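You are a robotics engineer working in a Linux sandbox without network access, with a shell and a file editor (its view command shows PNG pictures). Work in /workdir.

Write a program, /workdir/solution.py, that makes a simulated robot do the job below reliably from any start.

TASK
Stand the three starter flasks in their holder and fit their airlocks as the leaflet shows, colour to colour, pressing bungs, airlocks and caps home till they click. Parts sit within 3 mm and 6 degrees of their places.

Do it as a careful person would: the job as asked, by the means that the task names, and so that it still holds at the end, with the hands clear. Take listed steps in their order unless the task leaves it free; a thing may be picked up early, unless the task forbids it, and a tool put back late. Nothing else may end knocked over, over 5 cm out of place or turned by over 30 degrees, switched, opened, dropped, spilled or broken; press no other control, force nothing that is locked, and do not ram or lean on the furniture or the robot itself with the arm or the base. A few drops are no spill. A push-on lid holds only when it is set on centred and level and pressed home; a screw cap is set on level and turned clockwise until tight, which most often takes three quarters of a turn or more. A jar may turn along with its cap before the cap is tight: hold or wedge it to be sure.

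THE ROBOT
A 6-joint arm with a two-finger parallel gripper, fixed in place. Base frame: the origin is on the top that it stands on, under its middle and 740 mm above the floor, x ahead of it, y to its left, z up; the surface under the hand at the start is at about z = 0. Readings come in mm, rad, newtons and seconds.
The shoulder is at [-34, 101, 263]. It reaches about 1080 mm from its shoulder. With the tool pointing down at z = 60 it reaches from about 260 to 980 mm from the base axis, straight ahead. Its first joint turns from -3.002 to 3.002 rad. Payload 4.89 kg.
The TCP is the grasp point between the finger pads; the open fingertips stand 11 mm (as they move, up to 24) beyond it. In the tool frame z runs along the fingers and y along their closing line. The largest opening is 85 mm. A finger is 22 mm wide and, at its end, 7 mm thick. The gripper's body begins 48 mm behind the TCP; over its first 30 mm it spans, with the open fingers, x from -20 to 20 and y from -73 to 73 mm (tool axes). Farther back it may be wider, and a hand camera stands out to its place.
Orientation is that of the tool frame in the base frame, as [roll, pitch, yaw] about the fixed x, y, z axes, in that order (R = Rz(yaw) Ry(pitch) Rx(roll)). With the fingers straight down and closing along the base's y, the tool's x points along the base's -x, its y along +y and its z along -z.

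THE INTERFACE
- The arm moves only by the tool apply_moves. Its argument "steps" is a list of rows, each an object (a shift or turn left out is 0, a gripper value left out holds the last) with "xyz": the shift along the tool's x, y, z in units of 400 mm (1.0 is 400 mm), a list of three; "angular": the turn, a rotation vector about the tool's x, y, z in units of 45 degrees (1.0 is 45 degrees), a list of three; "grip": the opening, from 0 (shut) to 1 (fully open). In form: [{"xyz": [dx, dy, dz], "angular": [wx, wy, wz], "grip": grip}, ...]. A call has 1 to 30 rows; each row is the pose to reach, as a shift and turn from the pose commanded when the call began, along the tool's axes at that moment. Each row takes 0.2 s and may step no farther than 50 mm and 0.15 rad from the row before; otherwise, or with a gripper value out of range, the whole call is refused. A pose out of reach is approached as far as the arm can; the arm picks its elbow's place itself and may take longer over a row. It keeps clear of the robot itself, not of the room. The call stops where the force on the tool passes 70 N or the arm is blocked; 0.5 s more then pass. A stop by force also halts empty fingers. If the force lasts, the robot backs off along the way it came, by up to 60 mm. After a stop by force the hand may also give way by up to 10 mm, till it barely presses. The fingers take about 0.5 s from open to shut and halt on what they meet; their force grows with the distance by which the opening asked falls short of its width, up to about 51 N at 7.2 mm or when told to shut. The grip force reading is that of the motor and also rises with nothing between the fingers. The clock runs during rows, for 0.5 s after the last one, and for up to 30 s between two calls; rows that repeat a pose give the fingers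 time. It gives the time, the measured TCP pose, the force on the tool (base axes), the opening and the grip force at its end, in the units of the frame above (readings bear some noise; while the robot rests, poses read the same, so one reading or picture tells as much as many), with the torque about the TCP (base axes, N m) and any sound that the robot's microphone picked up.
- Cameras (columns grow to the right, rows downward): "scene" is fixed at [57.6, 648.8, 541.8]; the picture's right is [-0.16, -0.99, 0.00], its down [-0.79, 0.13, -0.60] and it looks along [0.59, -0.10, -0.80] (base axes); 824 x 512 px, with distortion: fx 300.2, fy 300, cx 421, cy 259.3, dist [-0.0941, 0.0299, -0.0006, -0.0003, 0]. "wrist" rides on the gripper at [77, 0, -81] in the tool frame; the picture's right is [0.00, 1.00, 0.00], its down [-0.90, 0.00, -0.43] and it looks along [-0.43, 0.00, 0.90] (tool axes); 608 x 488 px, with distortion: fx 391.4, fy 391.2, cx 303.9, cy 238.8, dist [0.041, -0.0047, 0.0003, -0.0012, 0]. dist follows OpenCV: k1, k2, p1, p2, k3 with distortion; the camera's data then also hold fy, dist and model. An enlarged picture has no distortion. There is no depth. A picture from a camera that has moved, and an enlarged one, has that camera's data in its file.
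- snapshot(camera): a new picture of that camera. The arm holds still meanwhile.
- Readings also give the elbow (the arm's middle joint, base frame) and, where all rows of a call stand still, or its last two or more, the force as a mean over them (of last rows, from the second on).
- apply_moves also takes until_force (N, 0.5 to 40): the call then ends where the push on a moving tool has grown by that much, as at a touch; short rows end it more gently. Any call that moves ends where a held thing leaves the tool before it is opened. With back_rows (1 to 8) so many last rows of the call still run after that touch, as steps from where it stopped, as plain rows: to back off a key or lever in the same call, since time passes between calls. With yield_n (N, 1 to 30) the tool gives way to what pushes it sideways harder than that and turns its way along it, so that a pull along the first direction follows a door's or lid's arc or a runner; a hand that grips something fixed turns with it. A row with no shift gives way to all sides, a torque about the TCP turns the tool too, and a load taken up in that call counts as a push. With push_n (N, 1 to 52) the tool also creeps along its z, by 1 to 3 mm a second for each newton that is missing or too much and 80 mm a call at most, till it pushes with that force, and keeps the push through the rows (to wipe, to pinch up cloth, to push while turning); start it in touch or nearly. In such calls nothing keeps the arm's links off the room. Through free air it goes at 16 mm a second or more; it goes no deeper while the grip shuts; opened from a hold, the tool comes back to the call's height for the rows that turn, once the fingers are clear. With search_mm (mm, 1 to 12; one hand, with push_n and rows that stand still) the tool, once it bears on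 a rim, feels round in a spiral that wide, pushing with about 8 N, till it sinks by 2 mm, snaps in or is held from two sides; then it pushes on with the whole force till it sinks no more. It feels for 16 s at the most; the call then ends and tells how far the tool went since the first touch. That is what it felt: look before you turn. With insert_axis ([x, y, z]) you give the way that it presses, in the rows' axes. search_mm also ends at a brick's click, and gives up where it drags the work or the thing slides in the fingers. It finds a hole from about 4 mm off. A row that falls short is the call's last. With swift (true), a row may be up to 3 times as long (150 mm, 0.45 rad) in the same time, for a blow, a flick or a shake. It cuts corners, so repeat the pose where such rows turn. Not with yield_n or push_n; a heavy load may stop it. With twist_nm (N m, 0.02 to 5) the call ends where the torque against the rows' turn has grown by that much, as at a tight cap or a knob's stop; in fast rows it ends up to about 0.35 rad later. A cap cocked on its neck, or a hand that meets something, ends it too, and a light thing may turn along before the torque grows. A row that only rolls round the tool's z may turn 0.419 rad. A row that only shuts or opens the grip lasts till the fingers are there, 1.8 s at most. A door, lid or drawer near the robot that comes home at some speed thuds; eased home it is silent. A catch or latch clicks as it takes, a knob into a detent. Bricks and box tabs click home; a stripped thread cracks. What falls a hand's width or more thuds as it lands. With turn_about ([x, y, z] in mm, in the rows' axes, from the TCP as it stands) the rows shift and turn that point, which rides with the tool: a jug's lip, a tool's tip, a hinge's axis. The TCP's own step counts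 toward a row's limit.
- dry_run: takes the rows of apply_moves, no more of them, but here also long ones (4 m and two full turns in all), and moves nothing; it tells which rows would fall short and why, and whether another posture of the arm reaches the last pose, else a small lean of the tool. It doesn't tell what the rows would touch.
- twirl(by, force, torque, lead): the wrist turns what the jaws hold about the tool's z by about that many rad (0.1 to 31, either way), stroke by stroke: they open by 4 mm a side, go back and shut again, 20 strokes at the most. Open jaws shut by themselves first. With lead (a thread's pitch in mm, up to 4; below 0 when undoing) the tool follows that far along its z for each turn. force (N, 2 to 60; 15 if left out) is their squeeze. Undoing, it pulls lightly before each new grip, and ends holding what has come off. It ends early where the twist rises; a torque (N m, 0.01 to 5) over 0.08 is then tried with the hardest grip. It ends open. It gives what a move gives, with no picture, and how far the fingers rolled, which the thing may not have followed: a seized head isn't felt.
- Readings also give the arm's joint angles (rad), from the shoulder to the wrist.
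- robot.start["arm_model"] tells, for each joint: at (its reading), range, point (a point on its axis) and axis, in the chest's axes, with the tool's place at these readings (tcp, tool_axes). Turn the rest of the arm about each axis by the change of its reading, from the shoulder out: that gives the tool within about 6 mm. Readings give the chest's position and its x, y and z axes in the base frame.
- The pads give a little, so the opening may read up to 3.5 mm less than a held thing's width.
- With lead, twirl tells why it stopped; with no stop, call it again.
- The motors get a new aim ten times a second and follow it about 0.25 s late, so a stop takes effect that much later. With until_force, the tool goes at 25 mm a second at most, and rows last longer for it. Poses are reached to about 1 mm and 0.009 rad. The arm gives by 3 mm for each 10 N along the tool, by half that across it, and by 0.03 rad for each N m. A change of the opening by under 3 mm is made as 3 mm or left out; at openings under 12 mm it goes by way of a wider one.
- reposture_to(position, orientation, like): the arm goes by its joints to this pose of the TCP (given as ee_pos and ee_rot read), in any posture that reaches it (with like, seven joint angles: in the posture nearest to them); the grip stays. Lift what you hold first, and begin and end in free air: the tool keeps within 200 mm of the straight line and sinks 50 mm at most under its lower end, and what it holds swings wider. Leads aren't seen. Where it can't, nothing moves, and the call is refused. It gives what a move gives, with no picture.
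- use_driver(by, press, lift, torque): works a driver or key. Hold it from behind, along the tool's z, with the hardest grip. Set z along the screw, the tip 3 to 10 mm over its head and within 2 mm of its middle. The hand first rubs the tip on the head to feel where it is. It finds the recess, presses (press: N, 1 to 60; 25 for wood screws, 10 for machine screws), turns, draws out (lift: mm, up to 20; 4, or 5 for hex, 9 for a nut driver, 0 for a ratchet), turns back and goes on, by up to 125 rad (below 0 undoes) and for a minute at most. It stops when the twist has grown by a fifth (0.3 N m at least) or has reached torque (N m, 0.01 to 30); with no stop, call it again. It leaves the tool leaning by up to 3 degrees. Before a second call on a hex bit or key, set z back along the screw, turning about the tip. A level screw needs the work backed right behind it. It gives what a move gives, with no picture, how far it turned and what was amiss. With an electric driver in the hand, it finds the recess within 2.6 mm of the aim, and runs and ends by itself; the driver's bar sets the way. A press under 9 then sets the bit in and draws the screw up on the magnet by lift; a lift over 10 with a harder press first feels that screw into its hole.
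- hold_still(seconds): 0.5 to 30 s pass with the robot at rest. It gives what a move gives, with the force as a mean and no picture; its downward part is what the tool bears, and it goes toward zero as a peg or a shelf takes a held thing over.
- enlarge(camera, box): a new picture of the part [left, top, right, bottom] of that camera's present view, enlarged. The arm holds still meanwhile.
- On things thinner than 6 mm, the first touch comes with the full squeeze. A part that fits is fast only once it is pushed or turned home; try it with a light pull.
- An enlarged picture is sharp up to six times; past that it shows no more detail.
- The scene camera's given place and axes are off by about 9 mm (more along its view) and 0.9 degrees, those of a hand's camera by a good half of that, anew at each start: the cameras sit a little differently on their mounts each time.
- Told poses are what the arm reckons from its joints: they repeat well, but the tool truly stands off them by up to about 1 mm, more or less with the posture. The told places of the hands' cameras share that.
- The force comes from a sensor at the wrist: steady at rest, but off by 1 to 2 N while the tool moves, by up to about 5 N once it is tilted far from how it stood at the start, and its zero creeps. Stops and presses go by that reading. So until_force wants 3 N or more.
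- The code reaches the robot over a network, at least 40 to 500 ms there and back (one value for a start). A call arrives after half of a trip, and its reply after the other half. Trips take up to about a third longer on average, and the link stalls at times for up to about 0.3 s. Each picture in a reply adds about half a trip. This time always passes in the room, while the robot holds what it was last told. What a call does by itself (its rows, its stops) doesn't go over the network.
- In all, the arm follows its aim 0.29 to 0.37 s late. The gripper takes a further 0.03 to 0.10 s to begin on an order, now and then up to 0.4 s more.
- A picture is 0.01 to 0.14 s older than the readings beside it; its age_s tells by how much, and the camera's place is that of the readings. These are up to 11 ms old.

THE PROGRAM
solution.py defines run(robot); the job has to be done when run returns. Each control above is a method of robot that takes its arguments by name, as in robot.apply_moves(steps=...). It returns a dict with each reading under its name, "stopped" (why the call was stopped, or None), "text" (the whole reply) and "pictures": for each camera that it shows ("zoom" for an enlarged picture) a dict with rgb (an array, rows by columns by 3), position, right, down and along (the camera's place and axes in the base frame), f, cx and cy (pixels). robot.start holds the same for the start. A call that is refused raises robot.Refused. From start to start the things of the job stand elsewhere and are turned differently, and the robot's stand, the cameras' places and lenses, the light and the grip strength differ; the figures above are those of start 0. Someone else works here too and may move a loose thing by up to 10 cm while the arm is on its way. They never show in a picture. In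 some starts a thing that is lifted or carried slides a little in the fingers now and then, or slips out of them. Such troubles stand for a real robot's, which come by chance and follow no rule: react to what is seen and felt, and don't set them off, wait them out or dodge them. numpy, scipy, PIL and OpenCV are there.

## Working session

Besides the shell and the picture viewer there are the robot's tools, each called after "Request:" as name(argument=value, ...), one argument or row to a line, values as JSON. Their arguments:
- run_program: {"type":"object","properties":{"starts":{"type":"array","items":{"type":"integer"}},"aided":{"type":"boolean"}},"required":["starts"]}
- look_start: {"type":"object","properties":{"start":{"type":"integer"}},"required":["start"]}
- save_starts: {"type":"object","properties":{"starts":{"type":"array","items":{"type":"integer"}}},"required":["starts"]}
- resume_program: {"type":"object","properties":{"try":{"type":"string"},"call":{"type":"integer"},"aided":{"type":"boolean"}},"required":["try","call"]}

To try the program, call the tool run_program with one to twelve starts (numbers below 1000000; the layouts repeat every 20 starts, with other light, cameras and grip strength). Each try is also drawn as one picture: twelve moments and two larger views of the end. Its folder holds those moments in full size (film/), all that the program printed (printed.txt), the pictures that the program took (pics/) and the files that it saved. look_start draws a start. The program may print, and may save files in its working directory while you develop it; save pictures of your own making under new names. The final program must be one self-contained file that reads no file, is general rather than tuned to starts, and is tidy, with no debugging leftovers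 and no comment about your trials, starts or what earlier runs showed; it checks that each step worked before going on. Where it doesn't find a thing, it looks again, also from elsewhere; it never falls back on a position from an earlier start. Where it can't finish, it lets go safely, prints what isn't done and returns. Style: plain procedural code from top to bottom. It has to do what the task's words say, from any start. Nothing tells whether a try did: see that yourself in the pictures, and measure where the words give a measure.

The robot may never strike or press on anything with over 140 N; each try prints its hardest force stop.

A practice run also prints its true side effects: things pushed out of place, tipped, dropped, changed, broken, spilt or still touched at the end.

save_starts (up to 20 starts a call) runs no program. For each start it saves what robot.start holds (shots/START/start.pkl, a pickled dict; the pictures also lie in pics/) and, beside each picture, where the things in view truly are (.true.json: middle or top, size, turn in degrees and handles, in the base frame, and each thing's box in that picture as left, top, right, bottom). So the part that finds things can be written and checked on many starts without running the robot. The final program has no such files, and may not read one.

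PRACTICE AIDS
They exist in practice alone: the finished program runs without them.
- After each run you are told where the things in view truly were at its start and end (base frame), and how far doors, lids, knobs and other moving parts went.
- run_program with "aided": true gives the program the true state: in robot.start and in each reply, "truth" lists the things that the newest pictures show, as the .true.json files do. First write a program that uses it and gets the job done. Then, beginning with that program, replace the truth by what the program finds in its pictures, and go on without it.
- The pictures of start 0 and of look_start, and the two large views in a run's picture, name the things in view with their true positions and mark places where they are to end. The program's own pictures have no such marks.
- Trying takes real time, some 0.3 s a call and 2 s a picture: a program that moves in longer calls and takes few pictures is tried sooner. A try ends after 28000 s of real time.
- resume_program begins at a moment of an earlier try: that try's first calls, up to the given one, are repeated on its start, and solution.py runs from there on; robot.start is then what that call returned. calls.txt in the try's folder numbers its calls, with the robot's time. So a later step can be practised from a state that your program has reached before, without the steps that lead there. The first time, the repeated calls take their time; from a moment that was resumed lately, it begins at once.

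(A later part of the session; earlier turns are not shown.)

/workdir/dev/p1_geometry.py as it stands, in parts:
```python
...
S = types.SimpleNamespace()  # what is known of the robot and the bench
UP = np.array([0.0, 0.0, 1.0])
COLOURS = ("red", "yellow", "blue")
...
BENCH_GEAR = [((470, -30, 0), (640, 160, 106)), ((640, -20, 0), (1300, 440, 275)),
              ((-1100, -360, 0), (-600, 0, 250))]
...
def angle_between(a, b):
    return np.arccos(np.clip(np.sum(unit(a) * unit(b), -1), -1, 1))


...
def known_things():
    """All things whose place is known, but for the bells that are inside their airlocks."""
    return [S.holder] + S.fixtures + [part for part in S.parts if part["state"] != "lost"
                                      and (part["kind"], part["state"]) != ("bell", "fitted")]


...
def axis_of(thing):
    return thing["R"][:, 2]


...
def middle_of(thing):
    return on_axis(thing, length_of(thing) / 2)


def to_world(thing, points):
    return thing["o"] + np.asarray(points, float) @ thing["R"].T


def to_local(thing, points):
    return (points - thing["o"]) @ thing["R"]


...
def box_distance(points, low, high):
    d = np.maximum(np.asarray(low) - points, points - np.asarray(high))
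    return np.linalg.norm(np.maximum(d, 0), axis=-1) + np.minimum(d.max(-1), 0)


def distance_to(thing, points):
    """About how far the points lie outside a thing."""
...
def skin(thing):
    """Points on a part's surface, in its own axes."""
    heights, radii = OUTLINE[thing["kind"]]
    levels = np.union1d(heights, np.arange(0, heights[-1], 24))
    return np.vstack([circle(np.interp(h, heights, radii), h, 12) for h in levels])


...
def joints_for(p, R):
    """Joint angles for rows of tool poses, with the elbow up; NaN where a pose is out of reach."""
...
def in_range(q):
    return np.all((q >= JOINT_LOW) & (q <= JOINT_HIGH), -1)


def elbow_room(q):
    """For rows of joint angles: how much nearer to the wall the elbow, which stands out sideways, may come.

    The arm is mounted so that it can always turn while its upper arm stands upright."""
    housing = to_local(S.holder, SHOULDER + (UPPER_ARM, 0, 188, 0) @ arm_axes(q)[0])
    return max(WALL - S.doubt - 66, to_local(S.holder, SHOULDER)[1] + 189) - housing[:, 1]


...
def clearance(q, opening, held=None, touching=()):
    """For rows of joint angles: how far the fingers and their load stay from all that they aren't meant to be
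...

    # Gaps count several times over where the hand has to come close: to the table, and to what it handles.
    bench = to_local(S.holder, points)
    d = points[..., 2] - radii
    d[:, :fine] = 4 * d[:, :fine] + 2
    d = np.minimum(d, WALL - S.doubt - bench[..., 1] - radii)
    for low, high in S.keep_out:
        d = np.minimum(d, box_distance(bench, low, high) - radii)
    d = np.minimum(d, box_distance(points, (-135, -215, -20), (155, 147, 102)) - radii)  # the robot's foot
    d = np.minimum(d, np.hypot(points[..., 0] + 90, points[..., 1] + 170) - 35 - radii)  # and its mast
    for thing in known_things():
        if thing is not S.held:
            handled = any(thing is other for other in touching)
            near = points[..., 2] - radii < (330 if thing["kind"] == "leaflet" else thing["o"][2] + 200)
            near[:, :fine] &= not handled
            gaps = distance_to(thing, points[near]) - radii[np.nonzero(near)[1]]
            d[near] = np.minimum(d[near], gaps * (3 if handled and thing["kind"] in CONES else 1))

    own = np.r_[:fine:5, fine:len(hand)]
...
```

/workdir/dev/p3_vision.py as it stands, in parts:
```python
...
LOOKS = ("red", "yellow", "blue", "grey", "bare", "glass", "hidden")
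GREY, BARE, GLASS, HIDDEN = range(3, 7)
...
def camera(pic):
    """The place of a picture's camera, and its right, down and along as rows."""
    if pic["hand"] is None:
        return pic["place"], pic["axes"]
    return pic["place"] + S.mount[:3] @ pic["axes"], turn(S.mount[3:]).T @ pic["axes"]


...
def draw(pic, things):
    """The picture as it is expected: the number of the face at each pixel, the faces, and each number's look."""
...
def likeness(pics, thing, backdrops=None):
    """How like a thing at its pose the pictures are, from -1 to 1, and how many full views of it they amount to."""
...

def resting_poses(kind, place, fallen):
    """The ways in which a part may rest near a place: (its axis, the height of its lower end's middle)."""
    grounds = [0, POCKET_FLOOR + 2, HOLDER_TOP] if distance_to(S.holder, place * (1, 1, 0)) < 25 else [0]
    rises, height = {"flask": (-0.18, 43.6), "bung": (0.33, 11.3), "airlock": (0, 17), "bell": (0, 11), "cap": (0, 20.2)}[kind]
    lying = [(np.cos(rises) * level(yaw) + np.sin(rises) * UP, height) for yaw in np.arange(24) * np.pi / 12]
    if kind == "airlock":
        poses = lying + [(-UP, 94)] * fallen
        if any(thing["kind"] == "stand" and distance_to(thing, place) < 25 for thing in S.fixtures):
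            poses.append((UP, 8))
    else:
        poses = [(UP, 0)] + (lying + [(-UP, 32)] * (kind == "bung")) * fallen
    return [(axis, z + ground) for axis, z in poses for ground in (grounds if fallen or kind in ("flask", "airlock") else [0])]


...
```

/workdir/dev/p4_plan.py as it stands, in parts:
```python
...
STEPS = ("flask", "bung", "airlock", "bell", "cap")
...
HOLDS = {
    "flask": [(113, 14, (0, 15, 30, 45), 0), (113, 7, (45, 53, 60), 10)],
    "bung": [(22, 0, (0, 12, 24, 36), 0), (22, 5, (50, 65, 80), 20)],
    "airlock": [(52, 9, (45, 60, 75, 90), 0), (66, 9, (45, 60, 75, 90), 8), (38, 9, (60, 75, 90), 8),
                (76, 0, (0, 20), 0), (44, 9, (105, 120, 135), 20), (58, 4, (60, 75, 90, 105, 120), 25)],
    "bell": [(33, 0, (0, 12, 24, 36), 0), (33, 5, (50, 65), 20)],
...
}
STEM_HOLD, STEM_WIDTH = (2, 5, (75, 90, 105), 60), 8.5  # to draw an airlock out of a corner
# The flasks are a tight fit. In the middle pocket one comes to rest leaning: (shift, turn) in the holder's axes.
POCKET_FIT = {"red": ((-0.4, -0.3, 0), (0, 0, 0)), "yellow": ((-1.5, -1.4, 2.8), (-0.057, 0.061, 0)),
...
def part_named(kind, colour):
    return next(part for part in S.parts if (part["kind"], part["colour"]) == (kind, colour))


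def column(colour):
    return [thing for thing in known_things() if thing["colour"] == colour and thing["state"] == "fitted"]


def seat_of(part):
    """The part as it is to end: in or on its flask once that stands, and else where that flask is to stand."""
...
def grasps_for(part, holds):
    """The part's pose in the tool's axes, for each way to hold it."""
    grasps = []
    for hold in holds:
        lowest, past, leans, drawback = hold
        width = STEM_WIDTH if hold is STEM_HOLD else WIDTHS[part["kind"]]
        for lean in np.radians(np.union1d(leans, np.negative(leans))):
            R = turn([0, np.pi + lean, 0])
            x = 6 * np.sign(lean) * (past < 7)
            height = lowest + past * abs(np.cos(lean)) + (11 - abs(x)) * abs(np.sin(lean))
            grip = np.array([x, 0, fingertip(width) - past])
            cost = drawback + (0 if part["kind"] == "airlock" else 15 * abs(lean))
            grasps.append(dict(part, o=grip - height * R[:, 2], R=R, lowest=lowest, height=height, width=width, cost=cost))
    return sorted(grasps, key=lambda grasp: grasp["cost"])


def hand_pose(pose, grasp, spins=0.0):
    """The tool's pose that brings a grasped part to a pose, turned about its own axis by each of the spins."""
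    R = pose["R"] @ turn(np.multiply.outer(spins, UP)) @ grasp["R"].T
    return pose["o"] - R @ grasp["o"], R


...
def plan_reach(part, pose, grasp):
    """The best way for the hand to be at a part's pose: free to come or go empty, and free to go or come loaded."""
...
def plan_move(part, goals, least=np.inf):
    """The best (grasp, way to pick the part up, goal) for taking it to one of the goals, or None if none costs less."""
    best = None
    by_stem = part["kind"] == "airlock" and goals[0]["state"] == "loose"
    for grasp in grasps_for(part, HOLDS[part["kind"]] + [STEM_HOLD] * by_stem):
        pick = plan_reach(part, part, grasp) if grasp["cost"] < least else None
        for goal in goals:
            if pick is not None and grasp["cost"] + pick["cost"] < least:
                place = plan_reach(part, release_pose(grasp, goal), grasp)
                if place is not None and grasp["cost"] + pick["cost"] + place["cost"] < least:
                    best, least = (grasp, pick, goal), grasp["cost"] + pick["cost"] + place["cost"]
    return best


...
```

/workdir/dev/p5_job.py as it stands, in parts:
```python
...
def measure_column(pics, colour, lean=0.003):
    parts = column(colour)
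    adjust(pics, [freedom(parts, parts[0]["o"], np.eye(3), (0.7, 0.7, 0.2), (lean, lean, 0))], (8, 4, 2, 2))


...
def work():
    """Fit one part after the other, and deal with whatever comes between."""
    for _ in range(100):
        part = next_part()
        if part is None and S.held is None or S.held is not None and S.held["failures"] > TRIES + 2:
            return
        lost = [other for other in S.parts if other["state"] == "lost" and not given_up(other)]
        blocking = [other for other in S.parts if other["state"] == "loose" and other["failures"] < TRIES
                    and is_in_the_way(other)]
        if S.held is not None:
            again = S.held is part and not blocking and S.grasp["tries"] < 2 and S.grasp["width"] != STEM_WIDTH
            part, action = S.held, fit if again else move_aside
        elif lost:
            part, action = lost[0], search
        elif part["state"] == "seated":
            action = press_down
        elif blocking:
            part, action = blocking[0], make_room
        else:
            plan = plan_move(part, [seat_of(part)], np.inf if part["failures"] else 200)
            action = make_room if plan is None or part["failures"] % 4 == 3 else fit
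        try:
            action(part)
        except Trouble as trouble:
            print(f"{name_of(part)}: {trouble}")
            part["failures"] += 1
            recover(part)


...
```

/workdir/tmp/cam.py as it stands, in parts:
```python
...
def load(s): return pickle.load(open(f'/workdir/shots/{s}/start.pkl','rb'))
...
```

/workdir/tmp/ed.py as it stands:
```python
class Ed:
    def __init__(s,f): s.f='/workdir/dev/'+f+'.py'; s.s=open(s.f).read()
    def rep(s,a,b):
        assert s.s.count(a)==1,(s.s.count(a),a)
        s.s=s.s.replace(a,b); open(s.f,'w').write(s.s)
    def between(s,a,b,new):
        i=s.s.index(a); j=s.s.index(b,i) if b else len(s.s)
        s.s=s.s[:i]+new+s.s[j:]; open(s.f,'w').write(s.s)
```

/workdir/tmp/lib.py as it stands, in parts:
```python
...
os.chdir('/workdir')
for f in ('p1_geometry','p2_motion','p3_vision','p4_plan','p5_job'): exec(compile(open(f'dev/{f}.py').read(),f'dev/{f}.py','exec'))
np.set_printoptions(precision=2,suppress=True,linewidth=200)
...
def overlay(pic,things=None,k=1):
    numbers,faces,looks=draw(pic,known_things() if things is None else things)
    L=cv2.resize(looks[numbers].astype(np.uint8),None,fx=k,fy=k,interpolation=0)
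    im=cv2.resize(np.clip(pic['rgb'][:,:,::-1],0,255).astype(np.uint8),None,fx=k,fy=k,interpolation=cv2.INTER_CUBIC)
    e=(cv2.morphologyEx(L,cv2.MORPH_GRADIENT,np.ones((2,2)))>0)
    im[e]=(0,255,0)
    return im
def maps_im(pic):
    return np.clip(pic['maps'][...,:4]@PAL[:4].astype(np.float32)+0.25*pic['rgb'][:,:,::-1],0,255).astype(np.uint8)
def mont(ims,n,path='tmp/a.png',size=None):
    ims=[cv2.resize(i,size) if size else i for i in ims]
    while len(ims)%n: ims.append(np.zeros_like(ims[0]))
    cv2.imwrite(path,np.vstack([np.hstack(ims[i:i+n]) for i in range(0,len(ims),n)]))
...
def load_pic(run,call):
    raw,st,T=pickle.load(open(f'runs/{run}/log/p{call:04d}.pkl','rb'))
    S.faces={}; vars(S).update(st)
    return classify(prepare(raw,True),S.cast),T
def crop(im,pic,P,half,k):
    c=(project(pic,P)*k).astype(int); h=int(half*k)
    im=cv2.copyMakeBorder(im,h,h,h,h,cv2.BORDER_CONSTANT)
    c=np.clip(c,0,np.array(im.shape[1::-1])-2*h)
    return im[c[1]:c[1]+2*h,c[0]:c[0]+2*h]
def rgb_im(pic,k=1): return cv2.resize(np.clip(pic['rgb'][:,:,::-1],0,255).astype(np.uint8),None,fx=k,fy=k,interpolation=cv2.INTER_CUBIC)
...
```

View /workdir/tmp/a.png

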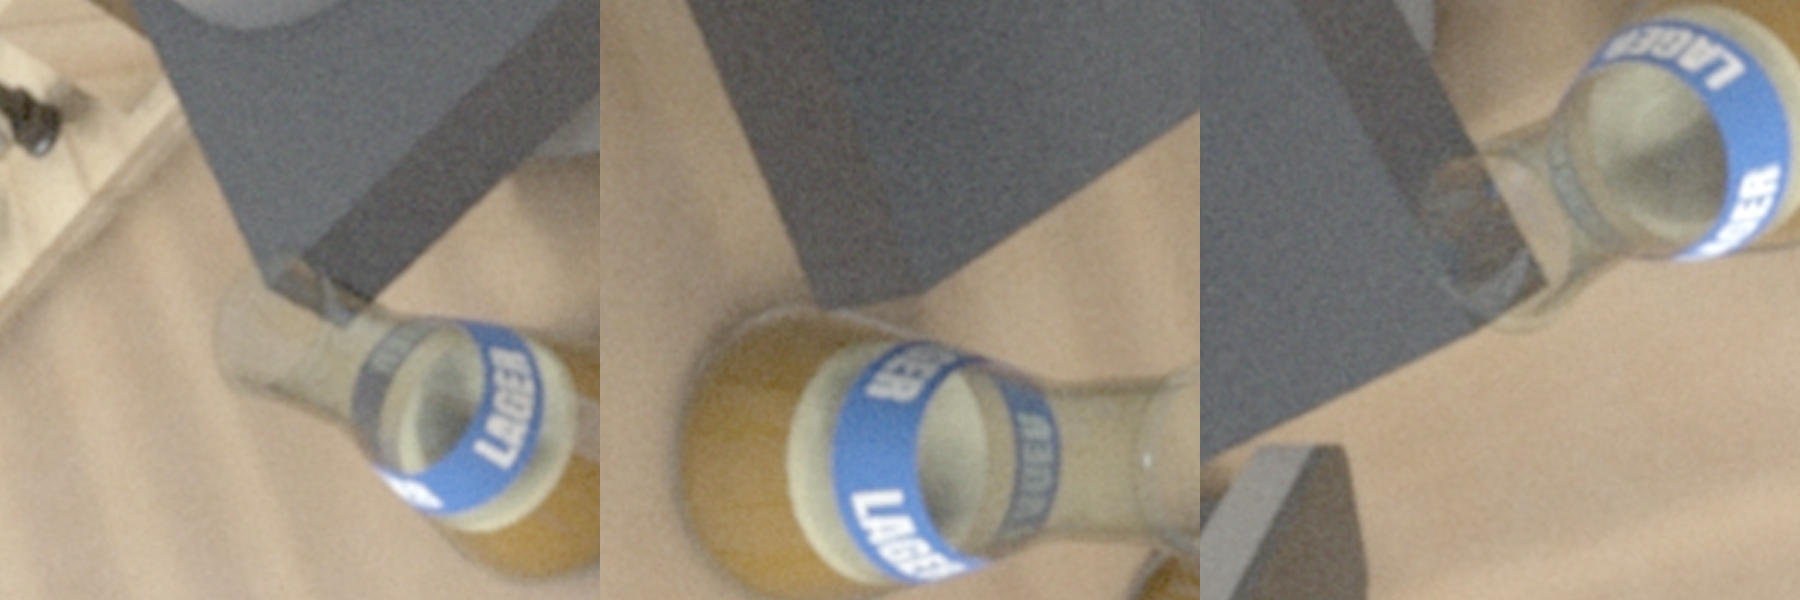

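```bash
cd /workdir; python - <<'E'
exec(open('tmp/ed.py').read())
e=Ed('p1_geometry')
e.rep("""    d = np.minimum(d, box_distance(points, (-135, -215, -20), (155, 147, 102)) - radii)  # the robot's foot
    d = np.minimum(d, np.hypot(points[..., 0] + 90, points[..., 1] + 170) - 35 - radii)  # and its mast
""","""    foot = np.maximum(np.hypot(points[..., 0], points[..., 1]) - 155, points[..., 2] - 70)
    plate = box_distance(points, (-135, -215, 67), (152, 132, 102))
    mast = np.hypot(points[..., 0] + 90, points[..., 1] + 170) - 35
    d = np.minimum(d, np.minimum.reduce([foot, plate, mast]) - radii)
""")
E
cat > tmp/t14.py <<'E'
exec(open('/workdir/tmp/lib.py').read())
def why(part,pose,grasp):
    fitted = pose["state"] == "fitted"
    touching = [part] + (column(part["colour"]) if fitted else [])
    width, spins = grasp['width'], np.arange(48) * np.pi / 24
    p, R = hand_pose(pose, grasp, spins)
    q=joints_for(p,R); ok=in_range(q)
    if not ok.any(): return 'range'
    f,r=clearance(q[ok],width,None,touching)
    f2,r2=clearance(q[ok],width+9,None,touching)
    i=np.argmax(np.minimum(f-2,r-7))
    pl=plan_reach(part,pose,grasp)
    return f'n{ok.sum()} f {f[i]:.1f}/{f2[i]:.1f} r {r[i]:.1f} e {elbow_room(q[ok])[i]:.0f} tilt {np.degrees(angle_between(R[ok][i][:,2],-UP)):.0f} {round(pl["cost"]) if pl else ""}'
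run,c,kind,col=sys.argv[1:5]; c=int(c)
S.faces={}; vars(S).update(pickle.load(open(f'runs/{run}/log/c{c:04d}.pkl','rb'))); S.keep_out=BENCH_GEAR
part=part_named(kind,col); part['state']='loose'; print(part['o'],to_local(S.holder,part['o']),axis_of(part),[(f['kind'],to_local(S.holder,f['o'])) for f in S.fixtures])
print(sorted((round(distance_to(t,to_world(part,skin(part))).min()),t['kind'],t['colour']) for t in known_things() if t is not part)[:5])
for g in grasps_for(part,HOLDS[kind]+[STEM_HOLD]*(kind=='airlock')):
    print(g['lowest'],round(np.degrees(np.arctan2(-g['R'][0, 2], -g['R'][2, 2]))),'pick',why(part,part,g),'| place',why(part,seat_of(part),g))
E
python tmp/t14.py 043_start30 31 flask blue; python tmp/t14.py 043_start30 125 airlock red | cut -d'|' -f1
```

```text
[133.86 177.24  -0.  ] [-363.1     8.81   -0.  ] [-0. -0.  1.] [('leaflet', array([-71.3 , 238.42,   0.  ])), ('stand', array([305.03, 164.89,   0.  ]))]
[(109, 'flask', 'yellow'), (136, 'holder', None), (204, 'leaflet', None), (230, 'flask', 'red'), (292, 'airlock', 'yellow')]
113 0 pick range | place n46 f 96.1/96.4 r 100.6 e 188 tilt 0 0
113 -15 pick n20 f 25.0/22.4 r 25.2 e 6 tilt 15  | place n46 f 97.5/97.8 r 103.8 e 208 tilt 15 2
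113 15 pick n17 f 25.5/23.0 r 25.2 e 14 tilt 15  | place n46 f 97.5/98.7 r 102.6 e 209 tilt 15 2
113 -30 pick n25 f 27.9/25.7 r 25.5 e 50 tilt 30 7 | place n46 f 98.0/99.0 r 108.6 e 249 tilt 30 4
113 30 pick n20 f 25.5/22.9 r 25.5 e 93 tilt 30 8 | place n44 f 98.0/99.0 r 107.4 e 242 tilt 30 4
113 -45 pick n26 f 26.4/23.7 r 25.6 e 221 tilt 45 9 | place n46 f 98.2/99.0 r 109.2 e 283 tilt 45 6
113 45 pick n18 f 27.3/24.8 r 25.6 e 201 tilt 45 9 | place n44 f 98.2/99.0 r 103.5 e 277 tilt 45 6
113 -45 pick n28 f 29.3/26.7 r 33.0 e 221 tilt 45 6 | place n46 f 98.2/99.0 r 109.1 e 286 tilt 45 6
113 45 pick n20 f 42.2/43.3 r 33.0 e 151 tilt 45 6 | place n44 f 98.2/99.0 r 102.9 e 279 tilt 45 6
113 -53 pick n28 f 28.8/26.2 r 33.2 e 266 tilt 53 7 | place n46 f 98.2/98.9 r 113.8 e 298 tilt 53 7
113 53 pick n17 f 41.3/42.4 r 33.2 e 184 tilt 53 9 | place n42 f 98.2/98.9 r 86.3 e 296 tilt 53 7
113 -60 pick n29 f 33.2/31.8 r 33.9 e 264 tilt 60 8 | place n40 f 98.1/98.7 r 110.5 e 317 tilt 60 8
113 60 pick n14 f 39.5/39.6 r 33.9 e 160 tilt 60 20 | place n42 f 98.1/98.7 r 72.4 e 310 tilt 60 8
[ 19.93 970.12  17.  ] [429.67 123.51  17.  ] [-1.    0.05  0.  ] [('leaflet', array([-71.3 , 238.42,   0.  ])), ('stand', array([305.03, 164.89,   0.  ]))]
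[(17, 'stand', None), (202, 'cap', 'blue'), (245, 'bell', 'yellow'), (262, 'holder', None), (275, 'leaflet', None)]
52 -90 pick n11 f 0.5/-4.1 r -4.6 e 116 tilt 14  
52 -75 pick n9 f -1.1/-5.5 r -8.8 e 83 tilt 26  
52 -60 pick n7 f -13.3/-18.8 r -1.9 e 54 tilt 41  
52 -45 pick range 
52 45 pick range 
52 60 pick n7 f -13.3/-18.8 r -1.9 e 54 tilt 41  
52 75 pick n9 f -1.1/-5.5 r -8.8 e 83 tilt 26  
52 90 pick n11 f 0.5/-4.1 r -4.6 e 116 tilt 14  
76 -20 pick range 
76 0 pick range 
76 20 pick range 
66 -90 pick n11 f 2.6/-0.6 r -4.1 e 109 tilt 14  
66 -75 pick n9 f -1.1/-3.9 r 2.4 e 77 tilt 26  
66 -60 pick n6 f -13.3/-18.8 r 12.1 e 48 tilt 41  
66 -45 pick range 
66 45 pick range 
66 60 pick n6 f -13.3/-18.8 r 12.1 e 48 tilt 41  
66 75 pick n9 f -1.1/-3.9 r 2.4 e 77 tilt 26  
66 90 pick n11 f 2.6/-0.6 r -4.1 e 109 tilt 14  
38 -90 pick n11 f -0.3/-4.9 r -4.7 e 123 tilt 14  
38 -75 pick n10 f -1.8/-6.3 r -11.6 e 90 tilt 26  
38 -60 pick n7 f -13.3/-18.8 r -14.8 e 60 tilt 41  
38 60 pick n7 f -13.3/-18.8 r -14.8 e 60 tilt 41  
38 75 pick n10 f -1.8/-6.3 r -11.6 e 90 tilt 26  
38 90 pick n11 f -0.3/-4.9 r -4.7 e 123 tilt 14  
44 -135 pick n8 f -8.3/-12.2 r -20.1 e 208 tilt 49  
44 -120 pick n11 f 0.2/-4.4 r -9.4 e 180 tilt 33  
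44 -105 pick n11 f 0.2/-4.4 r -7.4 e 151 tilt 20  
44 105 pick n11 f 0.2/-4.4 r -7.4 e 151 tilt 20  
44 120 pick n11 f 0.2/-4.4 r -9.4 e 180 tilt 33  
44 135 pick n8 f -8.3/-12.2 r -20.1 e 208 tilt 49  
58 -120 pick n11 f -0.7/-5.2 r -5.6 e 176 tilt 33  
58 -105 pick n11 f -0.6/-5.0 r -3.1 e 145 tilt 20  
58 -90 pick n11 f -0.2/-4.6 r 0.2 e 113 tilt 14  
58 -75 pick n9 f 0.1/-1.6 r -3.5 e 81 tilt 26  
58 -60 pick n7 f -8.6/-14.2 r 4.1 e 51 tilt 41  
58 60 pick n7 f -8.6/-14.2 r 4.1 e 51 tilt 41  
58 75 pick n9 f 0.1/-1.6 r -3.5 e 81 tilt 26  
58 90 pick n11 f -0.2/-4.6 r 0.2 e 113 tilt 14  
58 105 pick n11 f -0.6/-5.0 r -3.1 e 145 tilt 20  
58 120 pick n11 f -0.7/-5.2 r -5.6 e 176 tilt 33  
2 -105 pick n12 f 6.0/1.6 r 1.8 e 172 tilt 26  
2 -90 pick n12 f 6.4/2.2 r 0.6 e 139 tilt 21  
2 -75 pick n10 f 7.1/3.0 r -1.0 e 107 tilt 26  
2 75 pick n10 f 7.1/3.0 r -1.0 e 107 tilt 26  
2 90 pick n12 f 6.4/2.2 r 0.6 e 139 tilt 21  
2 105 pick n12 f 6.0/1.6 r 1.8 e 172 tilt 26  
```

```bash
cd /workdir; python - <<'E'
exec(open('tmp/ed.py').read())
e=Ed('p4_plan')
e.rep("""STEM_HOLD, STEM_WIDTH = (2, 5, (75, 90, 105), 60), 8.5  # to draw an airlock out of a corner
""","""# Holds by either end, only to draw an airlock out of a corner.
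STEM_HOLD, STEM_WIDTH = (2, 5, (75, 90, 105), 60), 8.5
END_HOLDS = [(82, 9, (60, 75, 90, 105), 45), (82, 4, (60, 75, 90, 105), 55), STEM_HOLD]
""")
e.rep("""            grasps.append(dict(part, o=grip - height * R[:, 2], R=R, lowest=lowest, height=height, width=width, cost=cost))""",
"""            grasps.append(dict(part, o=grip - height * R[:, 2], R=R, lowest=lowest, height=height, width=width, cost=cost,
                               firm=hold not in END_HOLDS))""")
e.rep("""    by_stem = part["kind"] == "airlock" and goals[0]["state"] == "loose"
    for grasp in grasps_for(part, HOLDS[part["kind"]] + [STEM_HOLD] * by_stem):""","""    by_end = part["kind"] == "airlock" and goals[0]["state"] == "loose"
    for grasp in grasps_for(part, HOLDS[part["kind"]] + END_HOLDS * by_end):""")
e=Ed('p5_job')
e.rep("""S.grasp["width"] != STEM_WIDTH""","""S.grasp["firm"]""")
E
sed -i "s/HOLDS\[kind\]+\[STEM_HOLD\]\*/HOLDS[kind]+END_HOLDS*/" tmp/t14.py; python tmp/t14.py 043_start30 125 airlock red | cut -d'|' -f1 | grep "^82"; sed -i "s/S.keep_out=BENCH_GEAR/S.keep_out=BENCH_GEAR; S.doubt=0/" tmp/t26.py;  python tmp/t26.py $(cd runs; ls -d 039_* 043_*)
```

```text
82 -105 pick n11 f 7.6/7.2 r 1.8 e 132 tilt 20  
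82 -90 pick n10 f 5.7/3.0 r 7.6 e 101 tilt 21 75 
82 -75 pick n9 f -1.1/-3.9 r 18.3 e 70 tilt 26  
82 -60 pick n5 f -19.5/-27.3 r 9.7 e 39 tilt 46  
82 60 pick n5 f -19.5/-27.3 r 9.7 e 39 tilt 46  
82 75 pick n9 f -1.1/-3.9 r 18.3 e 70 tilt 26  
82 90 pick n10 f 5.7/3.0 r 7.6 e 101 tilt 21 75 
82 105 pick n11 f 7.6/7.2 r 1.8 e 132 tilt 20  
82 -105 pick n11 f 9.8/8.2 r 2.6 e 134 tilt 20  
82 -90 pick n10 f 14.9/14.5 r 8.6 e 101 tilt 21 48 
82 -75 pick n9 f 11.1/8.3 r 18.8 e 70 tilt 26 43 
82 -60 pick n5 f -15.2/-23.0 r 10.8 e 39 tilt 46  
82 60 pick n5 f -15.2/-23.0 r 10.8 e 39 tilt 46  
82 75 pick n9 f 11.1/8.3 r 18.8 e 70 tilt 26 43 
82 90 pick n10 f 14.9/14.5 r 8.6 e 101 tilt 21 48 
82 105 pick n11 f 9.8/8.2 r 2.6 e 134 tilt 20  
039_start20 19s ASIDE bai 60(58,-105:25+33+2), bfl 6, yfl 18, rfl 6, bbu 0, ybu 1, rbu 6, bai 13, yai 12, rai 13, bbe 0, ybe 1, rbe 0, bca 2, yca 6, rca 13
039_start21 18s rfl 27, yfl 11, bfl 6, rbu 0, ybu 1, bbu 0, rai 13, yai 13, bai 13, rbe 0, ybe 1, bbe 0, rca 2, yca 3, bca 2
039_start23 21s ASIDE bai 28, bfl 19, yfl 7, rfl 6, bbu 0, ybu 1, rbu 0, bai 13, yai 33, rai 47, bbe 0, ybe 1, rbe 0, bca 13, yca 3, rca 13
039_start24 18s ASIDE yai 28, rfl 19, yfl 7, bfl 11, rbu 0, ybu 1, bbu 0, rai 13, yai 12, bai 176(58,-90:25+114+37), rbe 6, ybe 9, bbe 0, rca 2, yca 3, bca 6
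039_start25 13s bfl 6, yfl 10, rfl 6, bbu 6, ybu 1, rbu 0, bai 13, yai 114(44,-105:20+80+14), rai 13, bbe 0, ybe 1, rbe 0, bca 2, yca 20, rca 6
039_start26 21s ASIDE rai 54(58,-90:25+29+0), bfl 6, yfl 10, rfl 6, bbu 0, ybu 1, rbu 0, bai 45, yai 13, rai 13, bbe 0, ybe 1, rbe 0, bca 2, yca 6, rca 2
043_start27 17s bfl 6, yfl 11, rfl 6, bbu 0, ybu 22, rbu 13, bai 13, yai 37, rai 27, bbe 0, ybe 1, rbe 12, bca 16, yca 13, rca 14
043_start28 12s bfl 11, yfl 7, rfl 6, bbu 0, ybu 12, rbu 0, bai 13, yai 21, rai 63(52,-90:0+51+13), bbe 0, ybe 1, rbe 7, bca 2, yca 3, rca 26
043_start29 22s rfl 11, yfl 18, bfl 40, rbu 8, ybu 1, bbu 0, rai 14, yai 12, bai 48, rbe 13, ybe 1, bbe 6, rca 13, yca 14, bca 2
blue flask: lost
043_start30 18s yfl 10, rfl 6, ybu 1, rbu 0, yai 40, ASIDE rai 100(82,-75:55+43+2), rai 13, ybe 1, rbe 0, yca 3, rca 9
043_start31 19s ASIDE yai 29, ASIDE bai 4, bfl 11, yfl 10, rfl 6, bbu 13, ybu 1, rbu 0, bai 13, yai 12, rai 13, bbe 0, ybe 6, rbe 0, bca 2, yca 6, rca 2
043_start32 19s bfl 11, yfl 7, rfl 11, bbu 0, ybu 1, rbu 4, bai 13, yai 87(44,-120:20+26+41), rai 13, bbe 0, ybe 7, rbe 0, bca 2, yca 6, rca 13
043_start34 18s ASIDE rai 52(58,-105:25+25+2), bfl 19, yfl 7, rfl 6, bbu 6, ybu 1, rbu 6, bai 162(58,-90:25+125+13), yai 12, rai 13, bbe 0, ybe 1, rbe 0, bca 2, yca 3, rca 6
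043_start35 21s ASIDE yai 52(58,-90:25+27+0), bfl 11, yfl 7, rfl 6, bbu 0, ybu 6, rbu 0, bai 13, yai 12, rai 27, bbe 0, ybe 14, rbe 0, bca 6, yca 12, rca 6
043_start36 15s bfl 6, yfl 7, rfl 6, bbu 19, ybu 1, rbu 6, bai 34, yai 44, rai 21, bbe 0, ybe 6, rbe 0, bca 6, yca 6, rca 2
043_start37 23s bfl 19, yfl 10, rfl 6, bbu 11, ybu 1, rbu 0, bai 18, yai 106(44,-105:20+71+14), rai 26, bbe 6, ybe 1, rbe 0, bca 13, yca 3, rca 6
```

```bash
cd /workdir; cat > tmp/t38.py <<'E'
exec(open('/workdir/tmp/lib.py').read())
import glob
ims=[]
for run in sys.argv[1:]:
    c=int(sorted(glob.glob(f'runs/{run}/log/p*.pkl'))[-1][-8:-4])
    pic,T=load_pic(run,c)
    for colour in COLOURS:
        if column(colour): measure_column([pic], colour)
    print(run,' '.join(f"{p['colour'][0]}{p['kind'][:2]} {l:.2f}/{a:.2f}" for col in COLOURS for p in column(col) for l,a in [likeness([pic],p)]))
    P=middle_of(part_named('flask','red'))
    ims+=[crop(rgb_im(pic,3),pic,P,50,3),crop(overlay(pic,None,3),pic,P,50,3),crop(cv2.resize(maps_im(pic),None,fx=3,fy=3),pic,P,50,3)]
mont(ims,6)
E
python tmp/t38.py 043_start{29,30,32,34,27,28,31,35,36,37}
```

```text
043_start29 rfl -0.01/0.32 rbu -0.03/0.02 rca 0.13/0.14 rai -0.01/0.03 yfl 0.43/0.25 ybu -0.01/0.00 yca 0.15/0.14 yai -0.01/0.03 bfl -0.09/0.22 bbu -0.06/0.03 bca -0.00/0.12 bai -0.00/0.02
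043_start30 rfl -0.04/0.38 rbu 0.17/0.16 yfl 0.30/0.23 ybu 0.00/0.02 yca 0.22/0.17 yai -0.00/0.01
043_start32 rfl -0.26/0.36 rbu 0.00/-0.00 rca 0.03/0.07 rai -0.00/-0.00 yfl 0.51/0.28 ybu -0.00/0.00 yca 0.03/0.07 yai -0.00/0.00 bfl -0.01/0.03 bbu -0.04/0.02 bca 0.01/0.09 bai 0.01/0.07
043_start34 rfl -0.36/0.41 rbu -0.00/0.00 rca 0.10/0.12 rai 0.00/0.00 yfl 0.47/0.27 ybu -0.00/0.00 yca 0.03/0.08 yai -0.00/0.00 bfl -0.00/0.02 bbu -0.06/0.03 bca 0.00/0.11 bai 0.00/0.05
043_start27 rfl -0.19/0.20 rbu 0.00/-0.00 rca 0.09/0.11 rai -0.00/-0.00 yfl 0.24/0.20 ybu -0.02/0.01 yca 0.10/0.12 yai 0.00/-0.00 bfl -0.04/0.18 bbu -0.05/0.03 bca 0.01/0.12 bai -0.00/0.01
043_start28 rfl -0.33/0.24 rbu 0.00/-0.00 rca 0.09/0.12 rai -0.00/-0.00 yfl 0.27/0.22 ybu -0.01/0.01 yca 0.10/0.11 yai 0.00/-0.00 bfl -0.10/0.13 bbu -0.05/0.03 bca -0.00/0.09 bai -0.00/0.02
043_start31 rfl -0.10/0.25 rbu -0.00/0.00 rca 0.13/0.14 rai -0.00/-0.00 yfl 0.55/0.28 ybu -0.02/0.01 yca 0.16/0.14 yai -0.00/0.01 bfl 0.11/0.28 bbu -0.06/0.03 bca 0.01/0.10 bai 0.01/0.06
043_start35 rfl -0.14/0.25 rbu 0.00/0.00 rca 0.14/0.14 rai 0.00/0.00 yfl 0.41/0.25 ybu -0.02/0.01 yca 0.16/0.14 yai -0.00/0.01 bfl 0.01/0.24 bbu -0.06/0.03 bca 0.00/0.07 bai 0.00/0.05
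043_start36 rfl -0.46/0.28 rbu 0.00/-0.00 rca 0.06/0.10 rai -0.00/-0.00 yfl 0.32/0.23 ybu -0.02/0.01 yca 0.11/0.12 yai -0.00/0.00 bfl -0.08/0.28 bbu -0.04/0.02 bca 0.03/0.12 bai -0.00/0.01
043_start37 rfl -0.17/0.17 rbu 0.00/-0.00 rca 0.06/0.10 rai 0.00/0.00 yfl 0.17/0.20 ybu -0.00/0.00 yca 0.13/0.14 yai -0.00/0.00 bfl -0.17/0.24 bbu -0.04/0.02 bca 0.01/0.06 bai -0.00/0.01
```

View /workdir/tmp/a.png

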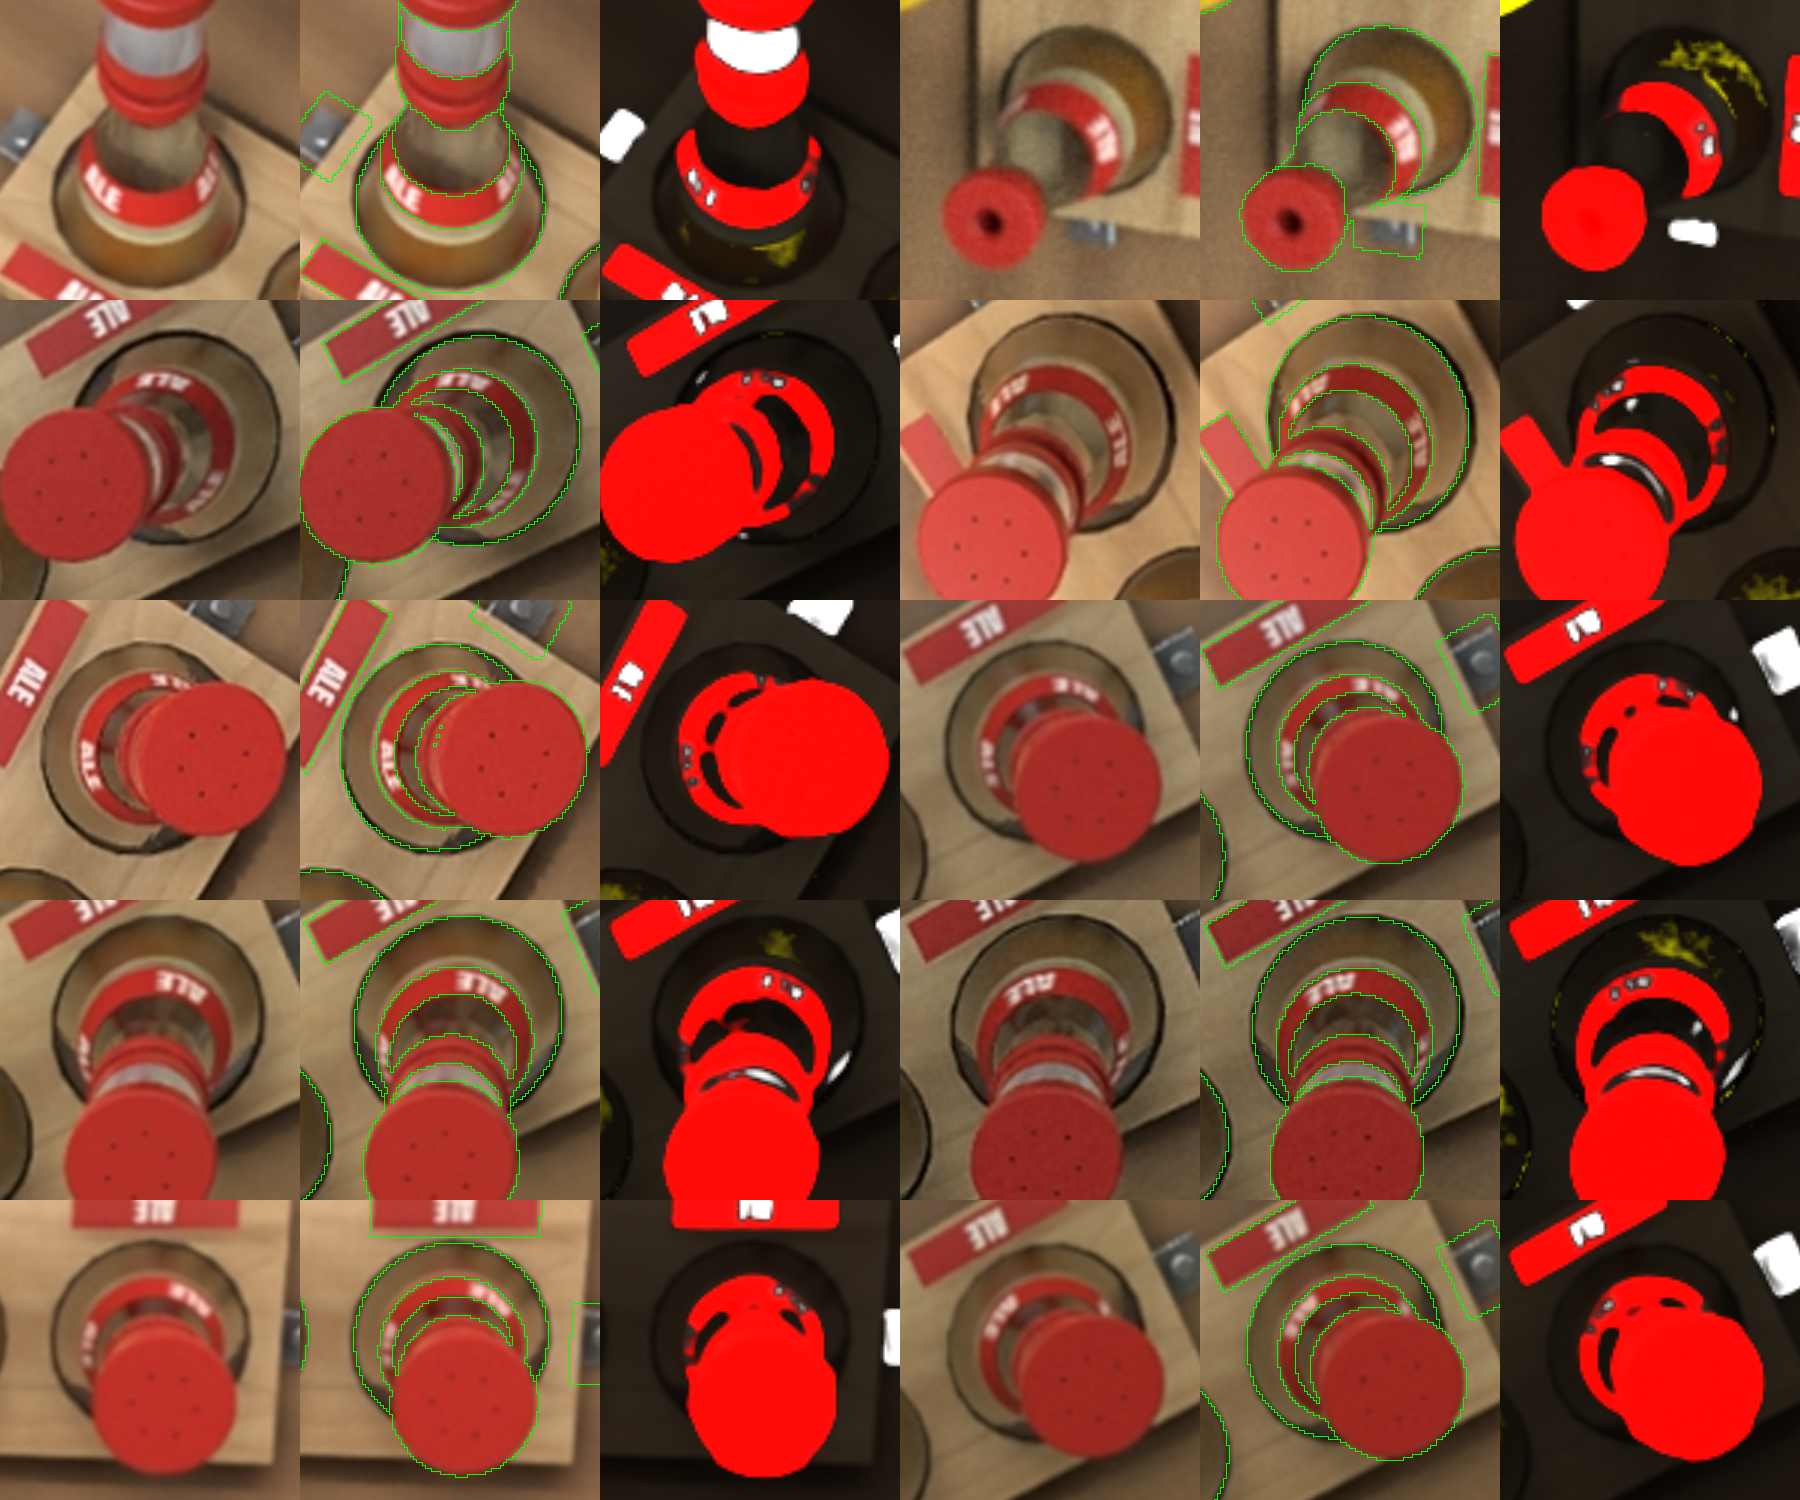

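```bash
cd /workdir; cat > tmp/t39.py <<'E'
exec(open('/workdir/tmp/lib.py').read())
import glob,collections
def shown(pic,part,things):
    numbers, faces, _ = draw(pic, things)
    look = LOOKS.index(part["colour"])
    own = [n for n, face in enumerate(faces, 1) if face[0] is part and face[1] == look]
    m=cv2.erode(np.isin(numbers, own).astype(np.uint8),np.ones((3,3)))>0
    return pic["maps"][..., look][m]
res=collections.defaultdict(list)
for run in sys.argv[1:]:
    for f in sorted(glob.glob(f'runs/{run}/log/p*.pkl'))[9:]:
        c=int(f[-8:-4]); pic,T=load_pic(run,c)
        if not S.parts: continue
        for p in S.parts:
            if p['kind']=='bell': continue
            if p['state']=='fitted':
                if np.linalg.norm(camera(pic)[0]-middle_of(p))>480: continue
                s=shown(pic,p,known_things())
                if len(s)>100: res[p['kind'],'there'].append((s.mean(),run,c,p['colour'],len(s)))
            elif p['state']=='loose' and S.held is None and (p['kind']=='flask' or part_named(STEPS[STEPS.index(p['kind'])-1],p['colour'])['state']=='fitted'):
                q=seat_of(p)
                if np.linalg.norm(camera(pic)[0]-middle_of(q))>480: continue
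                s=shown(pic,q,known_things()+[q])
                if len(s)>100: res[p['kind'],'absent'].append((s.mean(),run,c,p['colour'],len(s)))
for k,v in sorted(res.items()):
    v.sort(); print(k,len(v),np.percentile([x[0] for x in v],[0,2,10,50,90,98,100]),[(round(float(x[0]),2),)+x[1:] for x in (v[:3] if k[1]=='there' else v[-3:])])
E
python tmp/t39.py 043_start{29,30,32,34,27,28,31,35,36,37} 039_start2{0,1,3,4,5,6}
```

```text
('airlock', 'absent') 103 [0.   0.   0.04 0.95 1.   1.   1.  ] [(1.0, '043_start36', 121, 'blue', 461), (1.0, '043_start36', 141, 'red', 736), (1.0, '043_start37', 129, 'yellow', 625)]
('airlock', 'there') 468 [0.01 0.57 0.86 0.99 1.   1.   1.  ] [(0.01, '043_start36', 165, 'blue', 610), (0.1, '043_start37', 177, 'blue', 851), (0.14, '043_start27', 182, 'blue', 165)]
('bung', 'absent') 131 [0.   0.   0.   0.01 0.11 0.28 0.36] [(0.29, '043_start30', 52, 'yellow', 7428), (0.29, '039_start25', 51, 'yellow', 7968), (0.36, '039_start24', 124, 'yellow', 7213)]
('bung', 'there') 720 [0.   0.57 0.87 0.98 1.   1.   1.  ] [(0.0, '039_start26', 173, 'yellow', 868), (0.0, '043_start32', 176, 'blue', 353), (0.0, '043_start34', 159, 'yellow', 551)]
('cap', 'absent') 103 [0.   0.   0.   0.   0.04 0.07 0.26] [(0.07, '043_start32', 253, 'yellow', 4604), (0.11, '043_start28', 255, 'yellow', 9668), (0.26, '039_start25', 241, 'yellow', 8119)]
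('cap', 'there') 124 [0.66 0.91 0.97 0.99 1.   1.   1.  ] [(0.66, '043_start29', 287, 'yellow', 5901), (0.82, '043_start28', 263, 'blue', 121), (0.9, '043_start27', 256, 'blue', 490)]
('flask', 'absent') 123 [0.   0.   0.01 0.44 0.76 0.97 0.99] [(0.97, '039_start24', 88, 'yellow', 1773), (0.98, '039_start24', 70, 'yellow', 882), (0.99, '039_start24', 110, 'yellow', 795)]
('flask', 'there') 951 [0.05 0.38 0.49 0.83 0.99 1.   1.  ] [(0.05, '043_start35', 292, 'blue', 134), (0.2, '039_start26', 258, 'blue', 474), (0.27, '043_start29', 233, 'blue', 1416)]
```

```bash
cd /workdir; python - <<'E'
exec(open('tmp/ed.py').read())
e=Ed('p3_vision')
e.rep('''def resting_poses(''','''def colour_shown(pic, part):
    """How much of what should be in sight of a part shows its colours, from 0 to 1; 1 if next to nothing is in sight."""
    numbers, faces, looks = draw(pic, known_things())
    own = np.array([False] + [face[0] is part and face[1] < BARE for face in faces] + [False])[numbers]
    own = cv2.erode(own.astype(np.uint8), np.ones((3, 3))) > 0
    return pic["maps"][own, looks[numbers[own]]].mean() if own.sum() > 150 else 1.0


def resting_poses(''')
E
cat > tmp/t39.py <<'E'
exec(open('/workdir/tmp/lib.py').read())
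import glob,collections,re
res=collections.defaultdict(list)
for run in sys.argv[1:]:
    fs=sorted(glob.glob(f'runs/{run}/log/p*.pkl')); before=set()
    for f in fs[9:]:
        c=int(f[-8:-4]); pic,T=load_pic(run,c)
        now={(p['kind'],p['colour']) for p in S.parts if p['state']=='fitted' and p['kind']!='bell'}
        for k,col in now-before:
            measure_column([pic],col,0.03 if k in ('flask','bung') else 0.003)
            res[k,'there'].append((colour_shown(pic,part_named(k,col)),run,c,col))
        before=now
        if f==fs[-1]:
            for col in COLOURS:
                if len(column(col))==4: res['final','there'].append((colour_shown(pic,part_named('cap',col)),run,c,col))
        for p in S.parts:
            if p['kind']!='bell' and p['state']=='loose' and S.held is None and (p['kind']=='flask' or part_named(STEPS[STEPS.index(p['kind'])-1],p['colour'])['state']=='fitted'):
                q=seat_of(p)
                if np.linalg.norm(camera(pic)[0]-middle_of(q))>350: continue
                S.parts.append(q); s=colour_shown(pic,q); S.parts.pop()
                if s<1: res[p['kind'],'absent'].append((s,run,c,p['colour']))
for k,v in sorted(res.items()):
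    v.sort(); print(k,len(v),np.percentile([x[0] for x in v],[0,2,10,50,90,98,100]),[(round(float(x[0]),2),)+x[1:] for x in (v[:3] if k[1]=='there' else v[-3:])])
E
python tmp/t39.py 043_start{29,30,32,34,27,28,31,35,36,37} 039_start2{0,1,3,4,5,6}
```

```text
('airlock', 'absent') 107 [0.01 0.03 0.07 0.2  0.74 0.82 0.83] [(0.82, '039_start26', 183, 'yellow'), (0.82, '043_start31', 200, 'yellow'), (0.83, '043_start34', 169, 'yellow')]
('airlock', 'there') 45 [0.76 0.81 0.91 0.95 0.98 0.98 0.98] [(0.76, '043_start32', 194, 'red'), (0.82, '043_start29', 211, 'blue'), (0.85, '039_start20', 219, 'blue')]
('bung', 'absent') 131 [0.   0.   0.   0.01 0.12 0.29 0.38] [(0.29, '039_start25', 51, 'yellow'), (0.3, '043_start30', 52, 'yellow'), (0.38, '039_start24', 124, 'yellow')]
('bung', 'there') 47 [0.94 0.94 0.96 0.98 0.99 1.   1.  ] [(0.94, '043_start36', 102, 'blue'), (0.95, '043_start31', 137, 'blue'), (0.96, '039_start23', 130, 'yellow')]
('cap', 'absent') 101 [0.   0.   0.   0.   0.04 0.07 0.26] [(0.07, '043_start32', 253, 'yellow'), (0.11, '043_start28', 255, 'yellow'), (0.26, '039_start25', 241, 'yellow')]
('cap', 'there') 40 [0.66 0.89 0.98 1.   1.   1.   1.  ] [(0.66, '043_start29', 287, 'yellow'), (0.95, '043_start29', 305, 'blue'), (0.97, '043_start34', 260, 'blue')]
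('final', 'there') 40 [0.95 0.96 0.98 1.   1.   1.   1.  ] [(0.95, '043_start36', 290, 'blue'), (0.96, '039_start21', 282, 'blue'), (0.97, '043_start29', 307, 'blue')]
('flask', 'absent') 112 [0.   0.   0.1  0.52 0.77 0.97 0.99] [(0.97, '039_start24', 88, 'yellow'), (0.98, '039_start24', 70, 'yellow'), (0.99, '039_start24', 110, 'yellow')]
('flask', 'there') 48 [0.37 0.5  0.54 0.83 0.98 0.99 0.99] [(0.37, '043_start37', 46, 'blue'), (0.5, '039_start26', 78, 'blue'), (0.51, '043_start36', 40, 'blue')]
```

```bash
cd /workdir; cat > tmp/t40.py <<'E'
exec(open('/workdir/tmp/lib.py').read())
ims=[]
for a in sys.argv[1:]:
    run,c=a.split(':'); pic,T=load_pic(run,int(c)); ims+=[overlay(pic),maps_im(pic)]
mont(ims,4,size=(456,366))
E
python tmp/t40.py 043_start37:46 043_start29:287 043_start32:194 039_start26:78
```

```text
(no output)
```

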